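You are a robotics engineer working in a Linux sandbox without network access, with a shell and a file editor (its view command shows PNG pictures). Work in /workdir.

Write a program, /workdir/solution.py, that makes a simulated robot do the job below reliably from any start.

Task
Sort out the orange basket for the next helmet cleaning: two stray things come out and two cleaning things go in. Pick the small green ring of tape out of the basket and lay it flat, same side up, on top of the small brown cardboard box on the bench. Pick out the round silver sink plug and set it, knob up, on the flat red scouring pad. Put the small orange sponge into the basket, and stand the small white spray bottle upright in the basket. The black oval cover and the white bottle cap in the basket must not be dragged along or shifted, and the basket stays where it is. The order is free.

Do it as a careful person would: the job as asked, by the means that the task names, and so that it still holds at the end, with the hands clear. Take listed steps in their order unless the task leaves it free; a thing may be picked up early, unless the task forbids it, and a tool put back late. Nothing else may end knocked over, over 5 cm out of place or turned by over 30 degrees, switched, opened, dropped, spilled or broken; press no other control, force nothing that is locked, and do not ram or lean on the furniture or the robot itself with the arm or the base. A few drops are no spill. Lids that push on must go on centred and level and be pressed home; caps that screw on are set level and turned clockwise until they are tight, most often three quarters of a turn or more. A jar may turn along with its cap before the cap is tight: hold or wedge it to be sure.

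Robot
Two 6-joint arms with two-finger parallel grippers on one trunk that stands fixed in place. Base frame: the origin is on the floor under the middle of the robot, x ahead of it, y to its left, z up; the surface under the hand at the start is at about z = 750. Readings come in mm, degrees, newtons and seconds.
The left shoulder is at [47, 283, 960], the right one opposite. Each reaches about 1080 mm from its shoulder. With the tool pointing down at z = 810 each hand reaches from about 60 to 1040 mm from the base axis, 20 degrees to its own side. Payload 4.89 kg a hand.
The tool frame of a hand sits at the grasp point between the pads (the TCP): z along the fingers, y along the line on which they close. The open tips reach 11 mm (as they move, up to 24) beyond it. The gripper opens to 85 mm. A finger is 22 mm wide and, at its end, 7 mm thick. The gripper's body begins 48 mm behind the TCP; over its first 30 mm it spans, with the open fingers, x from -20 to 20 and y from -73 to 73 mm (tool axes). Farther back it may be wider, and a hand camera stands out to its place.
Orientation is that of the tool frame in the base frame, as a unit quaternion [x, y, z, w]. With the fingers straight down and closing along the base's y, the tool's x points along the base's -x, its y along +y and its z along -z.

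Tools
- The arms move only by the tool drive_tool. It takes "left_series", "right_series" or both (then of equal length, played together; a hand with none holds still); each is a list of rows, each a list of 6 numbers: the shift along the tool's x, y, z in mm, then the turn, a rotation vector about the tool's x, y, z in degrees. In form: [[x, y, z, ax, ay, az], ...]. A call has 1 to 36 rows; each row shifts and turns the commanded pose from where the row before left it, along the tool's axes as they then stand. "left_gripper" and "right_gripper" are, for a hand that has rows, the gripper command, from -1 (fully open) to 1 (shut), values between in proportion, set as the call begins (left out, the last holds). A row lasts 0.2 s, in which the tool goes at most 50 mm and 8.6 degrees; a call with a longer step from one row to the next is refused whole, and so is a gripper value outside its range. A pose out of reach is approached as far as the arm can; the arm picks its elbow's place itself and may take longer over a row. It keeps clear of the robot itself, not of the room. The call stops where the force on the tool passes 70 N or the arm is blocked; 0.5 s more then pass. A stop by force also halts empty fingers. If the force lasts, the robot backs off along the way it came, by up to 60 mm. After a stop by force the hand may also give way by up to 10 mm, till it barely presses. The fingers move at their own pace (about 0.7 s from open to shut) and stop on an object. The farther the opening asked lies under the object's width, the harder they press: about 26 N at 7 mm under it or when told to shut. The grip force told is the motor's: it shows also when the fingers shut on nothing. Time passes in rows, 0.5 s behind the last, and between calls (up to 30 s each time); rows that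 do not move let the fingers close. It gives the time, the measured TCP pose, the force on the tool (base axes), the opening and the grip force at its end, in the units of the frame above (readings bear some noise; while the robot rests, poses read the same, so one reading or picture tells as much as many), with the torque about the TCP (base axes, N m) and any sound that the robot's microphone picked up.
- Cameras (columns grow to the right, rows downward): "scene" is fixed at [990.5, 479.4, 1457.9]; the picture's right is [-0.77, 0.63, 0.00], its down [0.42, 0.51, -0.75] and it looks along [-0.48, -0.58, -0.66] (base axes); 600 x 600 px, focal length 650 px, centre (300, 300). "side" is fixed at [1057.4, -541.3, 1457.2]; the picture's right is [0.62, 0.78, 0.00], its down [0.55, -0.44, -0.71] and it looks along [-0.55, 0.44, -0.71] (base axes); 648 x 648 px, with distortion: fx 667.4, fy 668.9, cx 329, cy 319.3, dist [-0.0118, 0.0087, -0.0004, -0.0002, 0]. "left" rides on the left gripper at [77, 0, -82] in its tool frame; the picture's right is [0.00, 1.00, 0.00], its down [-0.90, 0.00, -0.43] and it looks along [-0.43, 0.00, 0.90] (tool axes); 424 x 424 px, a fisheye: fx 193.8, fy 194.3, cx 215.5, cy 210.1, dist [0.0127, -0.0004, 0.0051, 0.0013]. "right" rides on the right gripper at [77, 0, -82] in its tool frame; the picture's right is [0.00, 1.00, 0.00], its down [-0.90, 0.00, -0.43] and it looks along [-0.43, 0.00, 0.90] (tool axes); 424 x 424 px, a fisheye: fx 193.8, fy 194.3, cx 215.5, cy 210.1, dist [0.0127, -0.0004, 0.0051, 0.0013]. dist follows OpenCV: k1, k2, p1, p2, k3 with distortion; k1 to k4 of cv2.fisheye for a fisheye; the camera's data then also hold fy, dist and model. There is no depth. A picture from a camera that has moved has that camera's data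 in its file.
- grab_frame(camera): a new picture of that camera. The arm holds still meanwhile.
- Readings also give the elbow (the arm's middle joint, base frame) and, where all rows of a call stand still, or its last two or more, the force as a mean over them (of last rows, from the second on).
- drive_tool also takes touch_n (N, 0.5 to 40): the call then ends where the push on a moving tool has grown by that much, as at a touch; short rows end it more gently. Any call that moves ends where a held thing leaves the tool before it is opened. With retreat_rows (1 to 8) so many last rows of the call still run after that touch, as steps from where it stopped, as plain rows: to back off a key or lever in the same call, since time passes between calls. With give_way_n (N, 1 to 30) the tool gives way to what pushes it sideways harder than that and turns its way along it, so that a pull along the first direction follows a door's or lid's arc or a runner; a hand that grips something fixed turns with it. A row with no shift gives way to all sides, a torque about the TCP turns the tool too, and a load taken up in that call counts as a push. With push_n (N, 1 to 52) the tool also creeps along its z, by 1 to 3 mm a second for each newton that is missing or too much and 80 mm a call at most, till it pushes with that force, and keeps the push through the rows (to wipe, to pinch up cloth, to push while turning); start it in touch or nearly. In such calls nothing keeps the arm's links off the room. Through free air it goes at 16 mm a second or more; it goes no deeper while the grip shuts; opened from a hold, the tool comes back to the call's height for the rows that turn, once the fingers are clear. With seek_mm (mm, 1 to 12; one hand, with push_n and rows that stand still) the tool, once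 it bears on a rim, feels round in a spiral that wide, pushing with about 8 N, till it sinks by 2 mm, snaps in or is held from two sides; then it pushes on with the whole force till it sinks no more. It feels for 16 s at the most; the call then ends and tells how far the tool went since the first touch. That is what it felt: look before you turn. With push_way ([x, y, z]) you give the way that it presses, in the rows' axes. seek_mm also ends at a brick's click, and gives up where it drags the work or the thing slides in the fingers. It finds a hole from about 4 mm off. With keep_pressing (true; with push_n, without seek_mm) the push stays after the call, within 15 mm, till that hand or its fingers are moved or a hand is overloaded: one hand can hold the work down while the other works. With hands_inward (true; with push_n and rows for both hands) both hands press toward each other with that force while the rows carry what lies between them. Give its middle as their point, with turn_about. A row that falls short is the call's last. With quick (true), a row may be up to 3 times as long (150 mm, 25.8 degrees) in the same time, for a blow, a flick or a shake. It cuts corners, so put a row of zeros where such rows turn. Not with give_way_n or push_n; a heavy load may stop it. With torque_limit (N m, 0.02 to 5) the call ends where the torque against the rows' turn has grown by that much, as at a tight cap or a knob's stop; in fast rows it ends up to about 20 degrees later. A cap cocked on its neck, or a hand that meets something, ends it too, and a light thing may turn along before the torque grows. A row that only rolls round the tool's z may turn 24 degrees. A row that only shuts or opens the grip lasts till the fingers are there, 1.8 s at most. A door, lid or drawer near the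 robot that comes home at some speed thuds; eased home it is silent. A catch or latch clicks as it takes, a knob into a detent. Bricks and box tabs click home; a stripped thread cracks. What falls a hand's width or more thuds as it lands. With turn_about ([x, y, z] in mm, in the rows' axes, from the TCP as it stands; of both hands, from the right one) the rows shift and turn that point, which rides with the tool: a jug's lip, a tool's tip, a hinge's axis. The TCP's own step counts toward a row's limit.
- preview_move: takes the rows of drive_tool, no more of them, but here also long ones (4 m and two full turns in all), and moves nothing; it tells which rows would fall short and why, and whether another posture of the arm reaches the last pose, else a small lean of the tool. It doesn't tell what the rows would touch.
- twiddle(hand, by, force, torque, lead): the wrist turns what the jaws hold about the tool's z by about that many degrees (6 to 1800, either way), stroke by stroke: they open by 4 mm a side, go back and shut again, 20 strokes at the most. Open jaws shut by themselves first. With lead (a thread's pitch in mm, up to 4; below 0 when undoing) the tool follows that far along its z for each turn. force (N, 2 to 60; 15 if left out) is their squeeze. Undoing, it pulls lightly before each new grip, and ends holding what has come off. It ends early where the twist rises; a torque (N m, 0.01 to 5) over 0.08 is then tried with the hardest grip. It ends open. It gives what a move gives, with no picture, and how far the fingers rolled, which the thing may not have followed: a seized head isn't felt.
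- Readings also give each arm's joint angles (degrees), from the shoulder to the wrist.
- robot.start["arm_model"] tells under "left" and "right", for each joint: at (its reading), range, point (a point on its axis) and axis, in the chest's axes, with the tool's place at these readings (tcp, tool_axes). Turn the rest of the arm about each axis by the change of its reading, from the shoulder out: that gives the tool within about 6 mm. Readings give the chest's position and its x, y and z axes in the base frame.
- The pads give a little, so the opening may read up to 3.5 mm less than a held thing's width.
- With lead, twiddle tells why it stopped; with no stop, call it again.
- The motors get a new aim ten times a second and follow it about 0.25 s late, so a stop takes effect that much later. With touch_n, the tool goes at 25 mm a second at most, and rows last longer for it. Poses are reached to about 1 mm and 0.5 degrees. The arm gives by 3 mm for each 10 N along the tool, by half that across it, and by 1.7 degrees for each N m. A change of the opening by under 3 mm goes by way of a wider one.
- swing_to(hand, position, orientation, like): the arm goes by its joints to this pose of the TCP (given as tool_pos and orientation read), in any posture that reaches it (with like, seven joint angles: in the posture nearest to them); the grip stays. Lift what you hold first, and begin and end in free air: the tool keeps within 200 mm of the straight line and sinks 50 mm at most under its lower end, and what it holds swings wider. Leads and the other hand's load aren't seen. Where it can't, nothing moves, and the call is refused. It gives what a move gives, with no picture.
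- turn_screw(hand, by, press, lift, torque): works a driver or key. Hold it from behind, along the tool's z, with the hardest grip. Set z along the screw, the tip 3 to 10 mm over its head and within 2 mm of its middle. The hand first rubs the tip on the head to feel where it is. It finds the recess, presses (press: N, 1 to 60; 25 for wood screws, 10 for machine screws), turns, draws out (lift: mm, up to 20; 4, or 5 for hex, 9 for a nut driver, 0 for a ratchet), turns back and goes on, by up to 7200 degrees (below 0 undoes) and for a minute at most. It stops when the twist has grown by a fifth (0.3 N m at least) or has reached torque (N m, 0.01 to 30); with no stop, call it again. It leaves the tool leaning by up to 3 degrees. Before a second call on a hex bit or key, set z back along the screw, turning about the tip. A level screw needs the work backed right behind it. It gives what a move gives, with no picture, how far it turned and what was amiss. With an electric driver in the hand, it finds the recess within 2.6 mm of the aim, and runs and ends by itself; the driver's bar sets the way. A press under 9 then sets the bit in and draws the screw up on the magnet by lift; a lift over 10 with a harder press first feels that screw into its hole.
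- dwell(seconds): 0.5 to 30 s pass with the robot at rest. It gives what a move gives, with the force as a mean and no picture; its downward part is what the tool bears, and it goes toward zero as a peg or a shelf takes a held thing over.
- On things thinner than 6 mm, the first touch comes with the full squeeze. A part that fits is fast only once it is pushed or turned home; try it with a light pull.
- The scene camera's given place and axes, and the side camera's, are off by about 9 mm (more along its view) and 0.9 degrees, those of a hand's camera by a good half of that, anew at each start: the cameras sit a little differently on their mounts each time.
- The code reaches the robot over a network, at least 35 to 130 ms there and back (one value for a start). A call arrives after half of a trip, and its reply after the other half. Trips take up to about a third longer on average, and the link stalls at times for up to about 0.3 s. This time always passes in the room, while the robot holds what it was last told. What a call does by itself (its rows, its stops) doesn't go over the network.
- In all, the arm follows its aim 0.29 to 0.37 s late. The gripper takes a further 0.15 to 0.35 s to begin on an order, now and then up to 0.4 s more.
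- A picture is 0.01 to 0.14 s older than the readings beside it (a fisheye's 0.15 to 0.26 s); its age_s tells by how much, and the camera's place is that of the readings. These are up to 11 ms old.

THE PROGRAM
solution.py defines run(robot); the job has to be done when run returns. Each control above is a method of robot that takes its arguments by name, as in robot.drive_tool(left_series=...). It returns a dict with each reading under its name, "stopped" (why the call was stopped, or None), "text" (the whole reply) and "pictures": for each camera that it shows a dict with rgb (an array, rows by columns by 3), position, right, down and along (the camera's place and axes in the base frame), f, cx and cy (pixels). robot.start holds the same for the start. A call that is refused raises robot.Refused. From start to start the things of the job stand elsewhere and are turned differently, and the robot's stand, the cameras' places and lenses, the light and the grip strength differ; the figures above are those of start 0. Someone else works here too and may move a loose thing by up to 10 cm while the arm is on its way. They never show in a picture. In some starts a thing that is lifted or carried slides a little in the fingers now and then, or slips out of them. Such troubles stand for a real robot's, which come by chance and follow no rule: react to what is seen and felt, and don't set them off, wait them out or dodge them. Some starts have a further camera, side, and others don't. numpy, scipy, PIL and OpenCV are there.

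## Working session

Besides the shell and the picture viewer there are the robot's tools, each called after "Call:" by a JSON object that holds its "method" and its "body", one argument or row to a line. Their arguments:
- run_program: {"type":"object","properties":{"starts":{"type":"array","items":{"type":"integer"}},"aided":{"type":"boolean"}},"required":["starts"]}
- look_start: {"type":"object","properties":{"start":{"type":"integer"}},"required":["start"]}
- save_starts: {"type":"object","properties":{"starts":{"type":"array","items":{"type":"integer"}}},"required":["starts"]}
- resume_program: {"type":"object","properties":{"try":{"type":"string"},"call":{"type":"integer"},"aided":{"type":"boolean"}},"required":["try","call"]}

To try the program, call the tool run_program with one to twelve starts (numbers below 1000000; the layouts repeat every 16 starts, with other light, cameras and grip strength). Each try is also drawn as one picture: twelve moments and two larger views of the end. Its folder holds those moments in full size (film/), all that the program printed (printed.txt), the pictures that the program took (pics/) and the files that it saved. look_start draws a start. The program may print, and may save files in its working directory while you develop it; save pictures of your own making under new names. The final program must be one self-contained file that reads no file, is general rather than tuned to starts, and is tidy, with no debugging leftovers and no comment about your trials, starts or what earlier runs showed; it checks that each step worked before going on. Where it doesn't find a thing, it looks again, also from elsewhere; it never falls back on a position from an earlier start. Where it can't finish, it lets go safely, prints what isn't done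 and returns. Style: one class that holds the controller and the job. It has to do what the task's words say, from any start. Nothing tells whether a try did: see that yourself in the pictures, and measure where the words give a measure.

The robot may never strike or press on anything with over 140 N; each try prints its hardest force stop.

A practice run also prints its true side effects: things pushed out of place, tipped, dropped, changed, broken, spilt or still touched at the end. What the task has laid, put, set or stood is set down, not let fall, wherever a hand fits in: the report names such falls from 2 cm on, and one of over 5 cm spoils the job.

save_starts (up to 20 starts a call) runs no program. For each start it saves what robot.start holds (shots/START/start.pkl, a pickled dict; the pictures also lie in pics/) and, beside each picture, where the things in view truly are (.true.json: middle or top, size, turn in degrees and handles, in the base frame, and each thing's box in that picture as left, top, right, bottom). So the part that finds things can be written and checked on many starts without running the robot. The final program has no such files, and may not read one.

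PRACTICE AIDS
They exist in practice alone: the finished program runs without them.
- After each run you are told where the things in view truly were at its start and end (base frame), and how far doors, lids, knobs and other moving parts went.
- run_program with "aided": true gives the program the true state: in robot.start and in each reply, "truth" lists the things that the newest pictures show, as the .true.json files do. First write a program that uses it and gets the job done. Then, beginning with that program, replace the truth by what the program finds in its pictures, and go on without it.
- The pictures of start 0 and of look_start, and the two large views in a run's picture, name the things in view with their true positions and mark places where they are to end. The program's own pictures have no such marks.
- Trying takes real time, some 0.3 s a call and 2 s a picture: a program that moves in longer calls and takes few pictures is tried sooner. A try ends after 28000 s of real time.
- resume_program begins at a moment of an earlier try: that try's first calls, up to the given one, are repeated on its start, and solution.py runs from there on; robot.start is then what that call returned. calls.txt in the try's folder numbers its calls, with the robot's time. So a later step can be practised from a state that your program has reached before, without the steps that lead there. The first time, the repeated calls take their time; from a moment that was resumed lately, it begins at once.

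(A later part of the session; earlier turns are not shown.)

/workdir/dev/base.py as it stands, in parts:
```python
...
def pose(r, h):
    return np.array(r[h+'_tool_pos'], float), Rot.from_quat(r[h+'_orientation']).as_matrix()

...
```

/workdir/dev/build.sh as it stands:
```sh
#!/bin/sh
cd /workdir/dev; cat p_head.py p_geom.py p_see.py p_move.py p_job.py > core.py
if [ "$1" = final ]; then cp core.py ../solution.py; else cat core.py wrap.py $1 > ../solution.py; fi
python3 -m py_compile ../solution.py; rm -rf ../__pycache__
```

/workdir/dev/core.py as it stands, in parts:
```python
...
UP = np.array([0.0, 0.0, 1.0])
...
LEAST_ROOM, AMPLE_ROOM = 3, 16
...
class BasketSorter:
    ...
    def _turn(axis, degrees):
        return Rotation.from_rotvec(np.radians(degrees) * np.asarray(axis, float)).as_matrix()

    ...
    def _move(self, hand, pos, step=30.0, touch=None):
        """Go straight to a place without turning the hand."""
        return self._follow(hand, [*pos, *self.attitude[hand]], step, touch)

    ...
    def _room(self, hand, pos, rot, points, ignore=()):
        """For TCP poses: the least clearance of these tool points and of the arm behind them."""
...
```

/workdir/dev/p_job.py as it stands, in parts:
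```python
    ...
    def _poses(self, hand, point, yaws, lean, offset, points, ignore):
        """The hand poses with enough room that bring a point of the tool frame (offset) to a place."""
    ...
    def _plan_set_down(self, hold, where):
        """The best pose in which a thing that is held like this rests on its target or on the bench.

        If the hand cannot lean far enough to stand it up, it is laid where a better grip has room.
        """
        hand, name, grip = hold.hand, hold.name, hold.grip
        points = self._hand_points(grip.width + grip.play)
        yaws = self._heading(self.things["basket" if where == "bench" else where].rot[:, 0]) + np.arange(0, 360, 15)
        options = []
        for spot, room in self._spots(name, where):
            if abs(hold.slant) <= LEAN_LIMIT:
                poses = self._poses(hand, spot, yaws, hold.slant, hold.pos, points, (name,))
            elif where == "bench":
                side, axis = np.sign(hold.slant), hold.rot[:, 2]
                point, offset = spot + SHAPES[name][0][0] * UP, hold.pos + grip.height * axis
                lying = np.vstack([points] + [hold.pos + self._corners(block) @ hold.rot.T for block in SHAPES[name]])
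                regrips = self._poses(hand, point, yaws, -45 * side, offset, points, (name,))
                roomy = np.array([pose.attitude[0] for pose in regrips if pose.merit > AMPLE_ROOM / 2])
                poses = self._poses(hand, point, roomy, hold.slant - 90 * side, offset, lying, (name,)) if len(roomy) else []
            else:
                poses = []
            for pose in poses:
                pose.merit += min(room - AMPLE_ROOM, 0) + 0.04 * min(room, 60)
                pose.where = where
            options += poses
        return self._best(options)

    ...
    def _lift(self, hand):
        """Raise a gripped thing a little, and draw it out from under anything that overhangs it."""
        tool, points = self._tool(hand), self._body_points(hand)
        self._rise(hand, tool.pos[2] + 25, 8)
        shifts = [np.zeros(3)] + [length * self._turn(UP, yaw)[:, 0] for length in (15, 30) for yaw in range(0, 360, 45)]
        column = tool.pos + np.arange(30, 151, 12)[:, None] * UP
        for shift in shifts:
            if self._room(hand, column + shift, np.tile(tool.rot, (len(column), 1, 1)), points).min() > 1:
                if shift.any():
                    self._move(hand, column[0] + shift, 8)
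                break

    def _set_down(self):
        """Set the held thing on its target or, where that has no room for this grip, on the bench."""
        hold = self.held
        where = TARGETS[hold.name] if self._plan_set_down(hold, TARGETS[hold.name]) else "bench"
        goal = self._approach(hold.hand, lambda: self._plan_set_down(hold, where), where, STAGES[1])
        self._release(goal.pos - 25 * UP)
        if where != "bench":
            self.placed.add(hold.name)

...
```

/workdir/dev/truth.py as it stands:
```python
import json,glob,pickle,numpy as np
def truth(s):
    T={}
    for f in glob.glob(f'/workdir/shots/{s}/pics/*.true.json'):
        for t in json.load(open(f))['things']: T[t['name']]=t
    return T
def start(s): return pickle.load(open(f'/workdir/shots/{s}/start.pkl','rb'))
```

```bash
cd /workdir/dev && python3 - <<'E'
s=open('p_job.py').read()
a=s.index('        shifts = [np.zeros(3)] + [length')
b=s.index('    def _set_down(self):')
s=s[:a]+'''        column = tool.pos + np.arange(30, 151, 12)[:, None] * UP
        rots = np.tile(tool.rot, (len(column), 1, 1))
        if self._room(hand, column, rots, points).min() > -3:
            return
        for shift in (length * self._turn(UP, yaw)[:, 0] for length in (15, 30) for yaw in range(0, 360, 45)):
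            if self._room(hand, column + shift, rots, points).min() > 1:
                self._move(hand, column[0] + shift, 8)
                return

'''+s[b:]
s=s.replace('''                roomy = np.array([pose.attitude[0] for pose in regrips if pose.merit > AMPLE_ROOM / 2])
                poses = self._poses(hand, point, roomy, hold.slant - 90 * side, offset, lying, (name,)) if len(roomy) else []
''','''                roomy = [pose.attitude[0] for pose in regrips if pose.merit > AMPLE_ROOM / 2]
                poses = roomy and self._poses(hand, point, roomy, hold.slant - 90 * side, offset, lying, (name,))
''')
open('p_job.py','w').write(s)
E
cat tlie.py; cat mock.py | head -80; ./build.sh; awk 'length>120{print FILENAME": "FNR": "length}' core.py
```

```text
class Test(Dev):
    """tips the bottle over beside where it stood"""
    def _pick(s,hand,name):
        super()._pick(hand,name)
        if name=='bottle' and not hasattr(s,'tipped'):
            s.tipped=1; T=s._tool(hand); yaw,lean=s.attitude[hand]
            rng=np.random.default_rng(int(s.reading['clock']*10))
            s._follow(hand,[*(T.pos+[0,0,25]),yaw+rng.uniform(-50,50),-0.4*lean],20)
            s.log('DROP bottle'); s._set_gap(hand,70); s._rise(hand,T.pos[2]+150); s._set_gap(hand,0)
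"""crude offline robot: python3 mock.py START [event ...]"""
import sys,os,copy,time
from truth import *
exec(open('/workdir/solution.py').read())
NM={v:k for k,v in _NM.items()}
COL=dict(basket=(190,85,45),tape=(70,130,70),plug=(150,140,135),cap=(225,225,225),cover=(40,40,40),box=(165,140,100),pad=(140,50,50),sponge=(225,115,40),bottle=(160,160,160))
class Mock:
    class Refused(Exception): pass
    def __init__(m,s,hook=None):
        m.start=start(s); m.r={k:v for k,v in m.start.items() if k!='pictures'}; T=truth(s); m.hook=hook
        W=m.W=BasketSorter(m); m.held=None; m.minroom=(99,0); m.calls=0
        for n,k in NM.items():
            t=T.get(k) or dict(T['basket'],centre=T['basket']['top'])
            W.things[n]=W._thing(n,[*t['centre'][:2],754 if n in('tape','cap','plug','cover') else 750],t.get('yaw',-10)+(90 if n in('basket','box') else 0))
        v=T['grey helmet visor']['centre']; W.helmet=np.array([v[0],v[1]+103,878.])
        m.tool={h:W._tool(h) for h in SIDE}; m.gap={h:85.2 for h in SIDE}
        u,v=np.meshgrid(np.arange(424.),np.arange(424.)); a,b=(u-215.5)/193.8,(v-210.1)/193.8; t=np.hypot(a,b)+1e-9
        m.rays=np.dstack([a/t*np.sin(t),b/t*np.sin(t),np.cos(t)])
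    def reply(m,stopped=None):
        for h in SIDE:
            m.r[h+'_tool_pos']=m.tool[h].pos.round(1).tolist(); m.r[h+'_orientation']=Rotation.from_matrix(m.tool[h].rot).as_quat().tolist(); m.r[h+'_finger_gap']=m.gap[h]
        m.r['stopped']=stopped; m.r['clock']+=1; m.r['text']=''; return dict(m.r)
    def drop(m):
        W=m.W; t=W.things[m.held[0]]; m.held=None; z=W._support(t.name,W._middle(t)[:2])
        if W._tilt(t)<20: W.things[t.name]=W._thing(t.name,[*t.pos[:2],z],W._heading(t.rot[:,0]))
        else: W.things[t.name]=W._thing(t.name,[*t.pos[:2],z+18.5],W._heading(t.rot[:,2]),90)
    def dwell(m,seconds): return m.reply()
    def drive_tool(m,touch_n=None,**k):
        h='left' if 'left_series' in k else 'right'; rows=np.array(k[h+'_series']); T=m.tool[h]; W=m.W; m.calls+=1
        assert 1<=len(rows)<=36 and np.linalg.norm(rows[:,:3],axis=1).max()<=50 and np.linalg.norm(rows[:,3:],axis=1).max()<=8.6,rows
        if h+'_gripper' in k:
            g=42.6*(1-k[h+'_gripper'])
            if m.held and g>m.gap[h]: m.drop()
            if g<5:
                for n in GRIPS:
                  for G in GRIPS[n]:
                    t=W.things[n]
                    if np.linalg.norm(t.pos+t.rot[:,2]*G.height-T.pos-T.rot[:,2]*14)<14 and (n!='sponge' or (abs(t.rot[:,0]@T.rot[:,1])>.7)==(G.width>40)):
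                        g=G.width-1; m.held=(n,(t.pos-T.pos)@T.rot,T.rot.T@t.rot,h)
            m.gap[h]=g
        for r in rows:
            T.pos=T.pos+T.rot@r[:3]; T.rot=T.rot@Rotation.from_rotvec(r[3:],degrees=True).as_matrix()
            if not W._arm(h,T.pos,T.rot).reached: print('OUT OF REACH',h,T.pos.round())
            ign=[n for n in GRIPS if np.linalg.norm((W._middle(W.things[n])-T.pos)[:2])<25 or m.held and m.held[0]==n]
            room=W._room(h,T.pos[None],T.rot[None],W._hand_points(m.gap[h]),ign+['pad'])[0]; m.minroom=min(m.minroom,(room,m.calls))
            if m.held and m.held[3]==h:
                t=W.things[m.held[0]]; t.pos=T.pos+T.rot@m.held[1]; t.rot=T.rot@m.held[2]
                if touch_n and t.pos[2]-SHAPES[t.name][0][0]*np.sin(np.radians(W._tilt(t)))<W._support(t.name,t.pos[:2])-.5: m.r[h+'_contact_force']=[0,0,5]; return m.reply('touch')
            if m.hook and m.hook(m,h): return m.reply('lost')
        m.r[h+'_contact_force']=[0,0,0]
        return m.reply()
    def grab_frame(m,camera):
        T=m.tool[camera]; W=m.W
        pic=dict(position=T.pos+T.rot@[77,0,-82],right=T.rot@[0,1,0],down=T.rot@[-.9027,0,-.4302],along=T.rot@[-.4302,0,.9027],f=193.8,fy=193.8,cx=215.5,cy=210.1,dist=np.zeros(4))
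        v=Record(hand=camera,picture=pic,axes=np.c_[pic['right'],pic['down'],pic['along']]); eye=pic['position']
        im=np.full((848,848,3),62,'u1'); d=m.rays@v.axes.T; o=W.helmet-eye
        im[cv2.resize(((d@o>0)&(o@o-(d@o)**2<128**2)).astype('u1'),None,fx=2,fy=2)>0]=30
        def fill(P,c):
            if ((P-eye)@pic['along']).min()>5: cv2.fillPoly(im,[((W._project(v,W._polyline(np.vstack([P,P[:1]]),6))*2+.5)*16).astype('i4')],c,shift=4)
        def block(t,b,c):
            C=t.pos+W._corners(b)@t.rot.T
            for i in range(36): fill(C[[i,(i+1)%36,36+(i+1)%36,36+i]],c)
            fill(C[36:],c); fill(C[:36],c)
        for n in sorted(W.things,key=lambda n:(n not in('pad','basket'),W.things[n].pos[2]+SHAPES[n][-1][4])):
            for b in SHAPES[n]: block(W.things[n],b,COL[n.split()[-1]])
        for p in W._finger_parts(m.gap[camera]):
            for f in p: fill(T.pos+f@T.rot.T,(20,20,20))
        pic['rgb']=cv2.resize(im,(424,424),interpolation=cv2.INTER_AREA)
        return dict(pictures={camera:pic},truth=[dict(name=NM[n],centre=(t.pos+t.rot[:,2]*_MID.get(n,0)).round(1).tolist()) for n,t in W.things.items() if n in NM])
def trial(s,hook=None,setup=None):
    os.makedirs('/tmp/mock',exist_ok=True); os.chdir('/tmp/mock'); m=Mock(s,hook); t0=time.time()
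    if setup: setup(m)
    run(m)
    print(s,{n:bool(m.W._in_place(n)) for n in TARGETS},'minroom',np.round(m.minroom,1),'calls',m.calls,'t',round(time.time()-t0),flush=True)
if __name__=='__main__':
    for s in sys.argv[1:]: trial(int(s))
```

```bash
cd /workdir/dev && export OMP_NUM_THREADS=1 OPENBLAS_NUM_THREADS=1; nproc; for s in 0 1 2 3 7 12; do python3 mock.py $s 2>&1 | tail -3; done
```

```text
1
0 {'tape': True, 'plug': True, 'sponge': True, 'bottle': True} minroom [ 0.5 25. ] calls 93 t 18
OUT OF REACH right [ 772.  -42. 1068.]
OUT OF REACH right [ 778.  -39. 1068.]
1 {'tape': True, 'plug': True, 'sponge': True, 'bottle': True} minroom [ 0.7 25. ] calls 91 t 19
2 {'tape': True, 'plug': True, 'sponge': True, 'bottle': True} minroom [ 0.6 25. ] calls 90 t 19
3 {'tape': True, 'plug': True, 'sponge': True, 'bottle': True} minroom [ 0.6 25. ] calls 91 t 19
7 {'tape': True, 'plug': True, 'sponge': True, 'bottle': True} minroom [ 0.6 25. ] calls 92 t 22
12 {'tape': True, 'plug': True, 'sponge': True, 'bottle': True} minroom [ 0.5 26. ] calls 94 t 19
```

```bash
cd /workdir/dev && grep -n "drive" /tmp/mock/dev.txt | sed -n '20,32p' | cut -c1-150; grep PLAN /tmp/mock/dev.txt
```

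```text
52:33 19.0   drive r 10 {'touch_n': 5} [534.0, -191.0, 774.9] gap 76.0 0.0 F [0, 0, 0] 
54:35 20.0   drive r 6 {'right_gripper': 1.0} [534.0, -191.0, 774.9] gap 61 0.0 F [0, 0, 0] 
55:36 21.0   drive r 6 {} [534.0, -191.0, 799.9] gap 61 0.0 F [0, 0, 0] 
57:37 22.0   drive r 9 {} [534.0, -191.0, 940.9] gap 61 0.0 F [0, 0, 0] 
58:38 23.0   drive r 15 {} [713.9, -402.8, 896.6] gap 61 0.0 F [0, 0, 0] 
60:40 24.0   drive r 7 {'touch_n': 5} [713.9, -402.7, 845.9] gap 61 0.0 F [0, 0, 0] 
62:42 25.0   drive r 32 {'touch_n': 3} [713.9, -402.8, 809.2] gap 61 0.0 F [0, 0, 5] touch
63:43 26.0   drive r 6 {'right_gripper': -0.78} [713.9, -402.8, 809.2] gap 76.0 0.0 F [0, 0, 0] 
64:44 27.0   drive r 7 {} [713.9, -402.8, 839.2] gap 76.0 0.0 F [0, 0, 0] 
65:45 28.0   drive r 6 {} [713.9, -402.8, 934.3] gap 76.0 0.0 F [0, 0, 0] 
66:46 29.0   drive r 31 {} [789.7, -416.6, 948.0] gap 76.0 0.0 F [0, 0, 0] 
71:48 30.0   drive r 14 {} [694.7, -93.4, 948.0] gap 76.0 0.0 F [0, 0, 0] 
75:50 31.0   drive r 9 {} [617.4, -119.3, 937.0] gap 76.0 0.0 F [0, 0, 0] 
25 15.0 PLAN right tape ([534.0, -191.0, 774.9], [-110.0, 0.0], 12.8, (62, 0)) 0.1
36 22.0 PLAN right box ([713.9, -402.8, 810.9], [-153.0, 0.0], 10.5, 'box') 0.0
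49 31.0 PLAN right plug ([617.4, -119.3, 788.3], [50.0, -18.0], 11.1, (21, -18)) 0.1
60 38.0 PLAN right pad ([508.1, -416.5, 793.3], [57.0, -18.0], 16.6, 'pad') 0.0
76 49.0 PLAN left sponge ([470.1, 250.0, 775.6], [-10.0, 0.0], 15.9, (35, 0)) 0.0
87 56.0 PLAN left basket ([534.1, -191.0, 779.6], [-113.0, 0.0], 15.4, 'basket') 0.0
106 69.0 PLAN left bottle ([587.8, 423.5, 832.1], [2.0, -32.0], 16.0, (37, -32)) 0.0
117 76.0 PLAN left basket ([615.9, -135.7, 836.0], [37.0, -32.0], 14.9, 'basket') 0.0
```

```bash
cd /workdir/dev && ./build.sh tlie.py && echo ok
```

```text
ok
```

Call:
{"method": "run_program", "body": {
  "starts": [23,28,18],
  "aided": true
}}

```text
start 23: the program ran to its end; ended at 409 s after 188 calls; force stops 0; side effects: none; picture: runs/011_start23/film.png
truly, at the start (base frame, mm): insulating tape middle [633.0, 83.0, 763.0], turned -160.0 degrees; pivot kit box middle [707.0, -248.0, 770.0], turned 137.0 degrees; plug middle [528.0, 36.0, 767.0], turned -160.0 degrees; scouring pad middle [513.0, -237.0, 755.0], turned -2.0 degrees; orange applicator sponge middle [520.0, 300.0, 762.0]; basket top [605.0, 73.0, 754.0], turned -70.0 degrees; small white spray bottle middle [647.0, 254.0, 816.0], turned 1.0 degrees; spare pivot cover middle [697.0, 106.0, 758.0], turned -69.0 degrees; yellow oil bottle cap middle [586.0, 50.0, 763.0], turned -160.0 degrees; spray button middle [647.0, 254.0, 894.0], slid to -0.0 (shut 0.0, open 5.0); grey helmet visor middle [838.0, 343.0, 860.0], turned to -0.0 degrees (shut 0.0, open 75.0); grey helmet middle [838.0, 428.0, 879.0], turned 0.0 degrees; grey helmet right vent slider middle [784.0, 531.0, 957.0], slid to -0.0 (shut 0.0, open 9.0); chin strap ring middle [901.0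, 295.0, 755.0], turned -90.0 degrees; orange basket middle [605.0, 73.0, 815.0], turned -70.0 degrees; tissue scrap middle [974.0, 189.0, 754.0], its own corners [[962.0, 196.0, 752.0], [964.0, 179.0, 752.0], [986.0, 182.0, 753.0], [983.0, 197.0, 752.0]], 100% lying open
truly, at the end (base frame, mm): insulating tape middle [708.0, -248.0, 799.0], turned -174.0 degrees; pivot kit box middle [707.0, -248.0, 770.0], turned 137.0 degrees; plug middle [514.0, -236.0, 772.0], turned -103.0 degrees; scouring pad middle [513.0, -237.0, 754.0], turned -2.0 degrees; orange applicator sponge middle [643.0, 70.0, 766.0]; basket top [614.0, 61.0, 754.0], turned -76.0 degrees; small white spray bottle middle [535.0, 49.0, 820.0], turned -104.0 degrees; spare pivot cover middle [705.0, 93.0, 758.0], turned -72.0 degrees; yellow oil bottle cap middle [591.0, 42.0, 763.0], turned -165.0 degrees
truly, parts that move: spray button slides from 0 (shut) to 5 (open) mm: -0 at the start, -0 to -0 on the way, -0 at the end; grey helmet visor turns from 0 (shut) to 75 (open) degrees: -0 at the start, -0 to -0 on the way, -0 at the end; grey helmet right vent slider slides from 0 (shut) to 9 (open) mm: -0 at the start, -0 to -0 on the way, -0 at the end; white helmet visor turns from 0 (shut) to 75 (open) degrees: -0 at the start, -0 to -0 on the way, -0 at the end; black and yellow helmet visor turns from 0 (shut) to 75 (open) degrees: -0 at the start, -0 to -0 on the way, -0 at the end
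Trouble with the bottle: the bottle slipped out of the fingers.

start 28: the program ran to its end; ended at 425 s after 192 calls; force stops 0; side effects: none; picture: runs/011_start28/film.png
truly, at the start (base frame, mm): insulating tape middle [534.0, -191.0, 763.0], turned 37.0 degrees; pivot kit box middle [714.0, -403.0, 770.0], turned 117.0 degrees; plug middle [621.0, -115.0, 767.0], turned 37.0 degrees; scouring pad middle [511.0, -412.0, 755.0], turned -3.0 degrees; orange applicator sponge middle [470.0, 250.0, 762.0]; basket top [558.0, -173.0, 754.0], turned 127.0 degrees; small white spray bottle middle [594.0, 424.0, 816.0], turned 130.0 degrees; spare pivot cover middle [480.0, -232.0, 758.0], turned 128.0 degrees; yellow oil bottle cap middle [570.0, -145.0, 763.0], turned 37.0 degrees; orange basket middle [558.0, -173.0, 815.0], turned 127.0 degrees; grey helmet visor middle [788.0, 293.0, 860.0], turned to -0.0 degrees (shut 0.0, open 75.0); spray button middle [594.0, 424.0, 894.0], slid to -0.0 (shut 0.0, open 5.0); grey helmet middle [788.0, 379.0, 879.0], turned 0.0 degrees; grey helmet right vent slider middle [734.0, 481.0, 957.0], slid to -0.0 (shut 0.0, open 9.0); paper cup middle [814.0, -77.0, 778.0], turned -90.0 degrees; chin strap ring middle [851.0, 245.0, 755.0], turned -90.0 degrees
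truly, at the end (base frame, mm): insulating tape middle [714.0, -404.0, 799.0], turned -14.0 degrees; pivot kit box middle [714.0, -403.0, 770.0], turned 117.0 degrees; plug middle [510.0, -412.0, 772.0], turned 44.0 degrees; scouring pad middle [511.0, -412.0, 754.0], turned -3.0 degrees; orange applicator sponge middle [534.0, -191.0, 766.0]; basket top [558.0, -173.0, 754.0], turned 127.0 degrees; small white spray bottle middle [622.0, -132.0, 820.0], turned 130.0 degrees; spare pivot cover middle [479.0, -232.0, 758.0], turned 128.0 degrees; yellow oil bottle cap middle [569.0, -145.0, 763.0], turned 37.0 degrees
truly, parts that move: grey helmet visor turns from 0 (shut) to 75 (open) degrees: -0 at the start, -0 to -0 on the way, -0 at the end; spray button slides from 0 (shut) to 5 (open) mm: -0 at the start, -0 to -0 on the way, -0 at the end; grey helmet right vent slider slides from 0 (shut) to 9 (open) mm: -0 at the start, -0 to -0 on the way, -0 at the end; red helmet visor turns from 0 (shut) to 75 (open) degrees: 39.6 at the start, 39.6 to 39.6 on the way, 39.6 at the end; white helmet visor turns from 0 (shut) to 75 (open) degrees: -0 at the start, -0 to -0 on the way, -0 at the end; black and yellow helmet visor turns from 0 (shut) to 75 (open) degrees: -0 at the start, -0 to -0 on the way, -0 at the end; white helmet left vent slider slides from 0 (shut) to 9 (open) mm: -0 at the start, -0 to -0 on the way, -0 at the end
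Trouble with the bottle: the bottle slipped out of the fingers.

start 18: the program ran to its end; ended at 433 s after 197 calls; force stops 0; side effects: none; picture: runs/011_start18/film.png
truly, at the start (base frame, mm): insulating tape middle [551.0, 101.0, 763.0], turned -180.0 degrees; pivot kit box middle [531.0, -197.0, 770.0], turned 61.0 degrees; plug middle [436.0, 92.0, 767.0], turned -180.0 degrees; scouring pad middle [471.0, -418.0, 754.0], turned -128.0 degrees; orange applicator sponge middle [470.0, 250.0, 762.0]; basket top [521.0, 101.0, 754.0], turned -90.0 degrees; small white spray bottle middle [585.0, 263.0, 816.0], turned -180.0 degrees; spare pivot cover middle [619.0, 101.0, 758.0], turned -89.0 degrees; yellow oil bottle cap middle [495.0, 86.0, 763.0], turned -180.0 degrees; spray button middle [585.0, 263.0, 894.0], slid to -0.0 (shut 0.0, open 5.0); grey helmet middle [788.0, 378.0, 879.0], turned 0.0 degrees; grey helmet visor middle [788.0, 293.0, 860.0], turned to -0.0 degrees (shut 0.0, open 75.0); orange basket middle [521.0, 101.0, 815.0], turned -90.0 degrees; yellow polishing cloth middle [849.0, -217.0, 754.0], its own corners [[768.0, -175.0, 753.0], [797.0, -179.0, 753.0], [928.0, -214.0, 757.0], [905.0, -163.0, 758.0]], 59% lying open; grey buffing cloth middle [867.0, -404.0, 759.0], its own corners [[820.0, -288.0, 758.0], [898.0, -506.0, 767.0], [829.0, -482.0, 761.0], [911.0, -271.0, 774.0]], 50% lying open; paper cup middle [814.0, -77.0, 778.0], turned -90.0 degrees
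truly, at the end (base frame, mm): insulating tape middle [536.0, -196.0, 799.0], turned -156.0 degrees; pivot kit box middle [531.0, -197.0, 770.0], turned 61.0 degrees; plug middle [469.0, -418.0, 772.0], turned -117.0 degrees; scouring pad middle [471.0, -418.0, 754.0], turned -128.0 degrees; orange applicator sponge middle [556.0, 88.0, 766.0]; basket top [525.0, 91.0, 754.0], turned -94.0 degrees; small white spray bottle middle [446.0, 61.0, 820.0], turned 123.0 degrees; spare pivot cover middle [621.0, 92.0, 758.0], turned -92.0 degrees; yellow oil bottle cap middle [497.0, 80.0, 763.0], turned 177.0 degrees
truly, parts that move: spray button slides from 0 (shut) to 5 (open) mm: -0 at the start, -0 to -0 on the way, -0 at the end; grey helmet visor turns from 0 (shut) to 75 (open) degrees: -0 at the start, -0 to -0 on the way, -0 at the end; white helmet visor turns from 0 (shut) to 75 (open) degrees: -0 at the start, -0 to -0 on the way, -0 at the end; red helmet visor turns from 0 (shut) to 75 (open) degrees: 39.6 at the start, 39.6 to 39.6 on the way, 39.6 at the end; grey helmet right vent slider slides from 0 (shut) to 9 (open) mm: -0 at the start, -0 to -0 on the way, -0 at the end; black and yellow helmet visor turns from 0 (shut) to 75 (open) degrees: -0 at the start, -0 to -0 on the way, -0 at the end
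Trouble with the bottle: the bottle slipped out of the fingers.
```

```bash
cd /workdir; for s in 23 18; do echo == $s; awk '/DROP/{f=1} f' runs/011_start$s/dev.txt | grep -E "PLAN|TROUBLE|CHANGED|DONE|TRUTH|DROP|drive" | cut -c1-190 | head -48; done
```

```text
== 23
115 251.8 DROP bottle
116 251.8   drive l 6 {'left_gripper': -0.64} [648.0, 259.7, 882.6] gap 69.4 0.1 F [-0.4, 0.3, 0.4] 
117 254.2   drive l 8 {} [648.1, 259.0, 1008.2] gap 69.4 0.1 F [-0.6, -0.9, -0.4] 
118 256.5   drive l 6 {'left_gripper': 1.0} [648.1, 259.0, 1008.2] gap 0.0 29.5 F [0.3, 0.6, 0.4] 
118 259.2 TROUBLE RuntimeError('the bottle slipped out of the fingers')
119 259.2   drive l 28 {} [692.6, 305.6, 1067.7] gap 0.0 29.4 F [-0.8, -1.1, 0.2] 
120 265.7 TRUTH moved sponge [633.0, 84.0, 766.0] -> [642.0, 70.0, 766.0] tilt None
120 265.7 TRUTH moved bottle [647.0, 254.0, 816.0] -> [669.0, 257.0, 768.0] tilt 90
120 265.7 TRUTH moved cover [697.0, 106.0, 758.0] -> [704.0, 94.0, 758.0] tilt 0
120 265.7 TRUTH moved cap [586.0, 50.0, 763.0] -> [591.0, 43.0, 763.0] tilt 0
120 265.7 TRUTH moved basket [605.0, 73.0, 815.0] -> [613.0, 62.0, 815.0] tilt 0
121 265.7   drive l 5 {} [751.5, 245.8, 1068.1] gap 0.0 29.8 F [-0.3, 0.1, 1.0] 
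123 268.2   drive l 7 {} [709.1, 129.1, 1068.4] gap 0.0 30.3 F [-1.2, -0.3, 0.3] 
124 270.8 CHANGED None
124 270.8 PLAN left bottle ([673.1, 252.3, 780.4], [-49.0, -0.0], 2.0, (37, -90)) 0.5
125 270.8   drive l 9 {} [673.3, 253.6, 960.3] gap 0.0 29.7 F [-0.8, -0.6, -0.8] 
126 276.1   drive l 6 {'left_gripper': -0.38} [673.3, 253.5, 960.3] gap 59.5 0.1 F [-0.6, -0.5, -0.3] 
128 278.9   drive l 10 {'touch_n': 5} [672.9, 252.4, 870.1] gap 59.5 0.1 F [0.4, -0.7, 0.3] 
130 283.5   drive l 7 {'touch_n': 5} [673.3, 252.4, 815.8] gap 59.5 0.0 F [0.4, 0.1, -0.3] 
132 286.7   drive l 10 {'touch_n': 5} [673.5, 252.6, 780.1] gap 59.5 0.1 F [-0.4, -0.1, 0.1] 
134 289.5   drive l 6 {'left_gripper': 1.0} [673.5, 252.7, 780.3] gap 37.0 36.3 F [-0.5, -0.3, 0.2] 
135 292.1   drive l 6 {} [673.7, 252.8, 804.9] gap 37.0 36.5 F [0.1, 0.4, -0.9] 
135 294.1 PLAN left bench ([524.9, 254.4, 780.3], [-1.0, 0.0], 17.8, 'bench') 0.1
136 294.1   drive l 8 {} [672.5, 251.9, 930.8] gap 37.0 36.4 F [-0.8, -0.1, -1.2] 
137 296.6   drive l 12 {} [525.2, 254.4, 881.8] gap 37.0 36.8 F [-0.6, 0.4, -1.0] 
138 299.7 TRUTH slid bottle [-1.3 -0.1  0. ] tilt 90
139 299.7   drive l 8 {'touch_n': 5} [524.9, 254.6, 814.8] gap 37.0 36.6 F [0.1, 0.1, -1.5] 
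140 303.4 TRUTH slid bottle [-0.9 -0.2  0. ] tilt 90
141 303.4   drive l 31 {'touch_n': 3} [525.5, 254.5, 781.0] gap 37.0 36.5 F [0.0, -0.3, -1.0] stopped in row 20 (left hand): the force on the tool changed by as muc
142 307.9   drive l 6 {'left_gripper': -0.38} [525.5, 254.5, 781.0] gap 59.7 0.1 F [-0.5, -0.1, -1.1] 
143 310.3   drive l 7 {} [524.6, 254.9, 810.5] gap 59.7 0.0 F [0.3, 0.0, 0.4] 
144 312.4   drive l 12 {} [524.3, 254.5, 1011.1] gap 59.7 0.1 F [0.4, 0.4, -0.5] 
145 315.7   drive l 5 {} [605.6, 251.0, 1067.6] gap 59.7 0.0 F [1.0, -0.5, 0.1] 
147 317.5   drive l 7 {} [647.8, 131.1, 1068.6] gap 59.7 0.0 F [0.4, 0.7, 0.6] 
148 320.2 PLAN left bottle ([533.3, 251.8, 776.9], [-1.0, 45.0], 10.0, (37, -45)) 0.1
149 320.2   drive l 11 {} [534.7, 253.0, 942.1] gap 59.7 0.1 F [0.7, 1.1, -0.8] 
150 324.4   drive l 6 {'left_gripper': -0.38} [534.6, 252.9, 942.1] gap 59.7 0.0 F [0.9, -0.1, 0.0] 
152 326.4   drive l 9 {'touch_n': 5} [533.1, 251.8, 867.2] gap 59.7 0.1 F [0.3, -0.3, -1.1] 
154 330.5   drive l 7 {'touch_n': 5} [533.3, 252.5, 811.1] gap 59.7 0.1 F [-0.5, 0.6, 0.6] 
156 333.8   drive l 10 {'touch_n': 5} [534.3, 252.4, 776.8] gap 59.7 0.1 F [-1.1, -0.7, 0.0] 
158 336.6   drive l 6 {'left_gripper': 1.0} [533.7, 251.4, 776.8] gap 36.3 36.3 F [0.0, 0.2, -0.2] 
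159 339.2   drive l 6 {} [533.2, 251.4, 802.1] gap 36.3 36.7 F [0.0, -0.4, 0.1] 
159 341.1 PLAN left basket ([542.9, 50.4, 834.8], [-166.0, -45.0], 9.8, 'basket') 0.0
160 341.1   drive l 9 {} [533.9, 251.7, 940.4] gap 36.3 37.1 F [-0.1, 0.3, -1.0] 
161 343.8   drive l 21 {} [538.9, 151.5, 1004.5] gap 36.3 37.0 F [0.3, -0.3, -0.9] 
162 348.8   drive l 21 {} [543.1, 50.5, 996.9] gap 36.3 36.7 F [0.7, -0.2, -0.9] 
164 353.7   drive l 9 {'touch_n': 5} [542.6, 50.4, 924.3] gap 36.3 36.9 F [-0.5, -0.3, -0.2] 
166 358.0   drive l 7 {'touch_n': 5} [542.6, 50.6, 870.4] gap 36.3 37.0 F [0.6, -0.7, -0.9] 
== 18
122 272.9 DROP bottle
123 272.9   drive l 6 {'left_gripper': -0.64} [583.9, 271.2, 880.5] gap 70.0 0.1 F [0.0, -0.2, -0.3] 
124 275.2   drive l 8 {} [584.6, 270.3, 1006.1] gap 70.0 0.0 F [0.4, -0.8, 0.1] 
125 277.5   drive l 6 {'left_gripper': 1.0} [584.7, 270.3, 1006.0] gap 0.1 21.6 F [-0.1, -0.2, 0.2] 
125 280.2 TROUBLE RuntimeError('the bottle slipped out of the fingers')
126 280.2   drive l 25 {} [639.9, 323.6, 1067.7] gap 0.1 21.8 F [-0.2, -0.2, 0.2] 
127 286.0 TRUTH moved sponge [553.0, 100.0, 766.0] -> [556.0, 88.0, 766.0] tilt None
127 286.0 TRUTH moved bottle [585.0, 263.0, 816.0] -> [597.0, 259.0, 768.0] tilt 90
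127 286.0 TRUTH moved cover [619.0, 101.0, 758.0] -> [621.0, 92.0, 758.0] tilt 0
127 286.0 TRUTH moved cap [495.0, 86.0, 763.0] -> [497.0, 80.0, 763.0] tilt 0
127 286.0 TRUTH moved basket [521.0, 101.0, 815.0] -> [525.0, 91.0, 815.0] tilt 0
128 286.0   drive l 5 {} [676.4, 247.8, 1068.4] gap 0.1 21.4 F [0.1, 0.3, 0.3] 
130 288.3   drive l 7 {} [623.4, 133.9, 1066.9] gap 0.1 21.4 F [-1.1, -0.1, 0.1] 
131 290.8 CHANGED None
131 290.8 PLAN left bottle ([579.2, 295.6, 780.0], [-65.0, 15.0], 2.0, (37, -75)) 0.5
132 290.8   drive l 13 {} [580.9, 296.3, 947.8] gap 0.1 21.5 F [0.2, 0.2, -1.5] 
133 296.8   drive l 6 {'left_gripper': -0.24} [580.8, 296.2, 947.8] gap 52.9 0.1 F [0.1, 0.4, -0.4] 
135 299.2   drive l 9 {'touch_n': 5} [579.4, 293.3, 869.4] gap 52.9 0.0 F [0.2, 0.4, -0.2] 
137 303.9   drive l 7 {'touch_n': 5} [577.5, 295.8, 813.8] gap 52.9 0.0 F [0.3, 0.0, -0.3] 
139 307.6   drive l 10 {'touch_n': 5} [579.7, 296.3, 779.9] gap 52.9 0.1 F [0.1, -0.7, 1.1] 
141 310.8   drive l 6 {'left_gripper': 1.0} [579.8, 296.3, 780.0] gap 36.3 28.3 F [0.2, -1.4, -0.3] 
142 314.3   drive l 6 {} [581.0, 295.3, 804.6] gap 36.3 28.4 F [-0.4, 0.5, -1.2] 
143 316.1   drive l 5 {} [589.3, 308.1, 810.0] gap 36.3 28.9 F [0.3, -0.1, -0.6] 
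143 317.8 PLAN left bench ([449.2, -92.5, 780.0], [-108.0, 15.0], 17.9, 'bench') 0.1
144 317.8   drive l 8 {} [588.8, 308.5, 929.5] gap 36.3 28.9 F [0.5, 0.0, -0.8] 
145 320.2   drive l 21 {} [447.4, -93.5, 933.6] gap 36.3 29.0 F [-0.1, -0.1, -1.5] 
146 325.1 TRUTH slid bottle [-0.8 -1.2 -0.2] tilt 90
147 325.1   drive l 8 {'touch_n': 5} [449.9, -92.1, 871.2] gap 36.3 28.9 F [1.4, 0.6, -1.2] 
148 328.9 TRUTH slid bottle [-0.8 -1.6 -0.5] tilt 90
149 328.9   drive l 7 {'touch_n': 5} [449.5, -92.2, 815.3] gap 36.3 29.0 F [0.7, 0.2, -1.1] 
150 332.1 TRUTH slid bottle [-1.  -1.4  0. ] tilt 90
151 332.1   drive l 32 {'touch_n': 3} [449.7, -92.6, 780.0] gap 36.3 28.8 F [0.1, 0.2, 0.5] stopped in row 20 (left hand): the force on the tool changed by as muc
152 336.7   drive l 6 {'left_gripper': -0.24} [449.7, -92.5, 780.0] gap 53.8 0.1 F [0.5, 0.9, 0.0] 
153 338.9   drive l 7 {} [449.8, -92.3, 809.2] gap 53.8 0.0 F [-0.3, -0.5, 0.9] 
154 341.0   drive l 10 {} [449.4, -91.8, 966.2] gap 53.8 0.0 F [-0.8, -0.8, 0.0] 
155 344.1   drive l 15 {} [489.4, -193.5, 1067.7] gap 53.8 0.0 F [0.5, -0.3, -0.1] 
157 347.8   drive l 7 {} [537.9, -81.7, 1067.6] gap 53.8 0.0 F [0.1, -0.3, 0.8] 
158 350.3 CHANGED None
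158 350.3 PLAN left bottle ([431.5, -145.0, 774.8], [-108.0, 58.0], 6.2, (37, -32)) 0.2
159 350.3   drive l 21 {} [431.5, -144.6, 942.4] gap 53.8 0.1 F [0.5, -0.9, 0.5] 
160 356.6   drive l 6 {'left_gripper': -0.38} [431.5, -144.6, 942.4] gap 59.5 0.1 F [1.2, -0.6, 0.0] 
162 358.8   drive l 9 {'touch_n': 5} [431.6, -143.9, 863.9] gap 59.5 0.1 F [-0.2, -0.4, -0.6] 
164 362.9   drive l 7 {'touch_n': 5} [431.2, -146.6, 808.9] gap 59.5 0.1 F [-0.1, -0.3, -0.4] 
166 366.0   drive l 10 {'touch_n': 5} [432.2, -144.8, 776.2] gap 59.5 0.1 F [0.2, 0.0, -0.4] 
168 368.8   drive l 6 {'left_gripper': 1.0} [432.2, -144.8, 776.3] gap 36.5 29.1 F [-0.5, 0.5, -1.0] 
169 371.3   drive l 6 {} [432.0, -144.6, 802.1] gap 36.5 28.7 F [0.6, 0.5, -0.5] 
169 373.1 PLAN left basket ([450.6, 66.4, 835.7], [-138.0, -32.0], 9.2, 'basket') 0.0
170 373.1   drive l 10 {} [431.4, -145.0, 966.2] gap 36.5 28.7 F [0.4, -0.4, -1.5] 
```

```bash
cd /workdir/dev && ./build.sh
```

```text
(no output)
```

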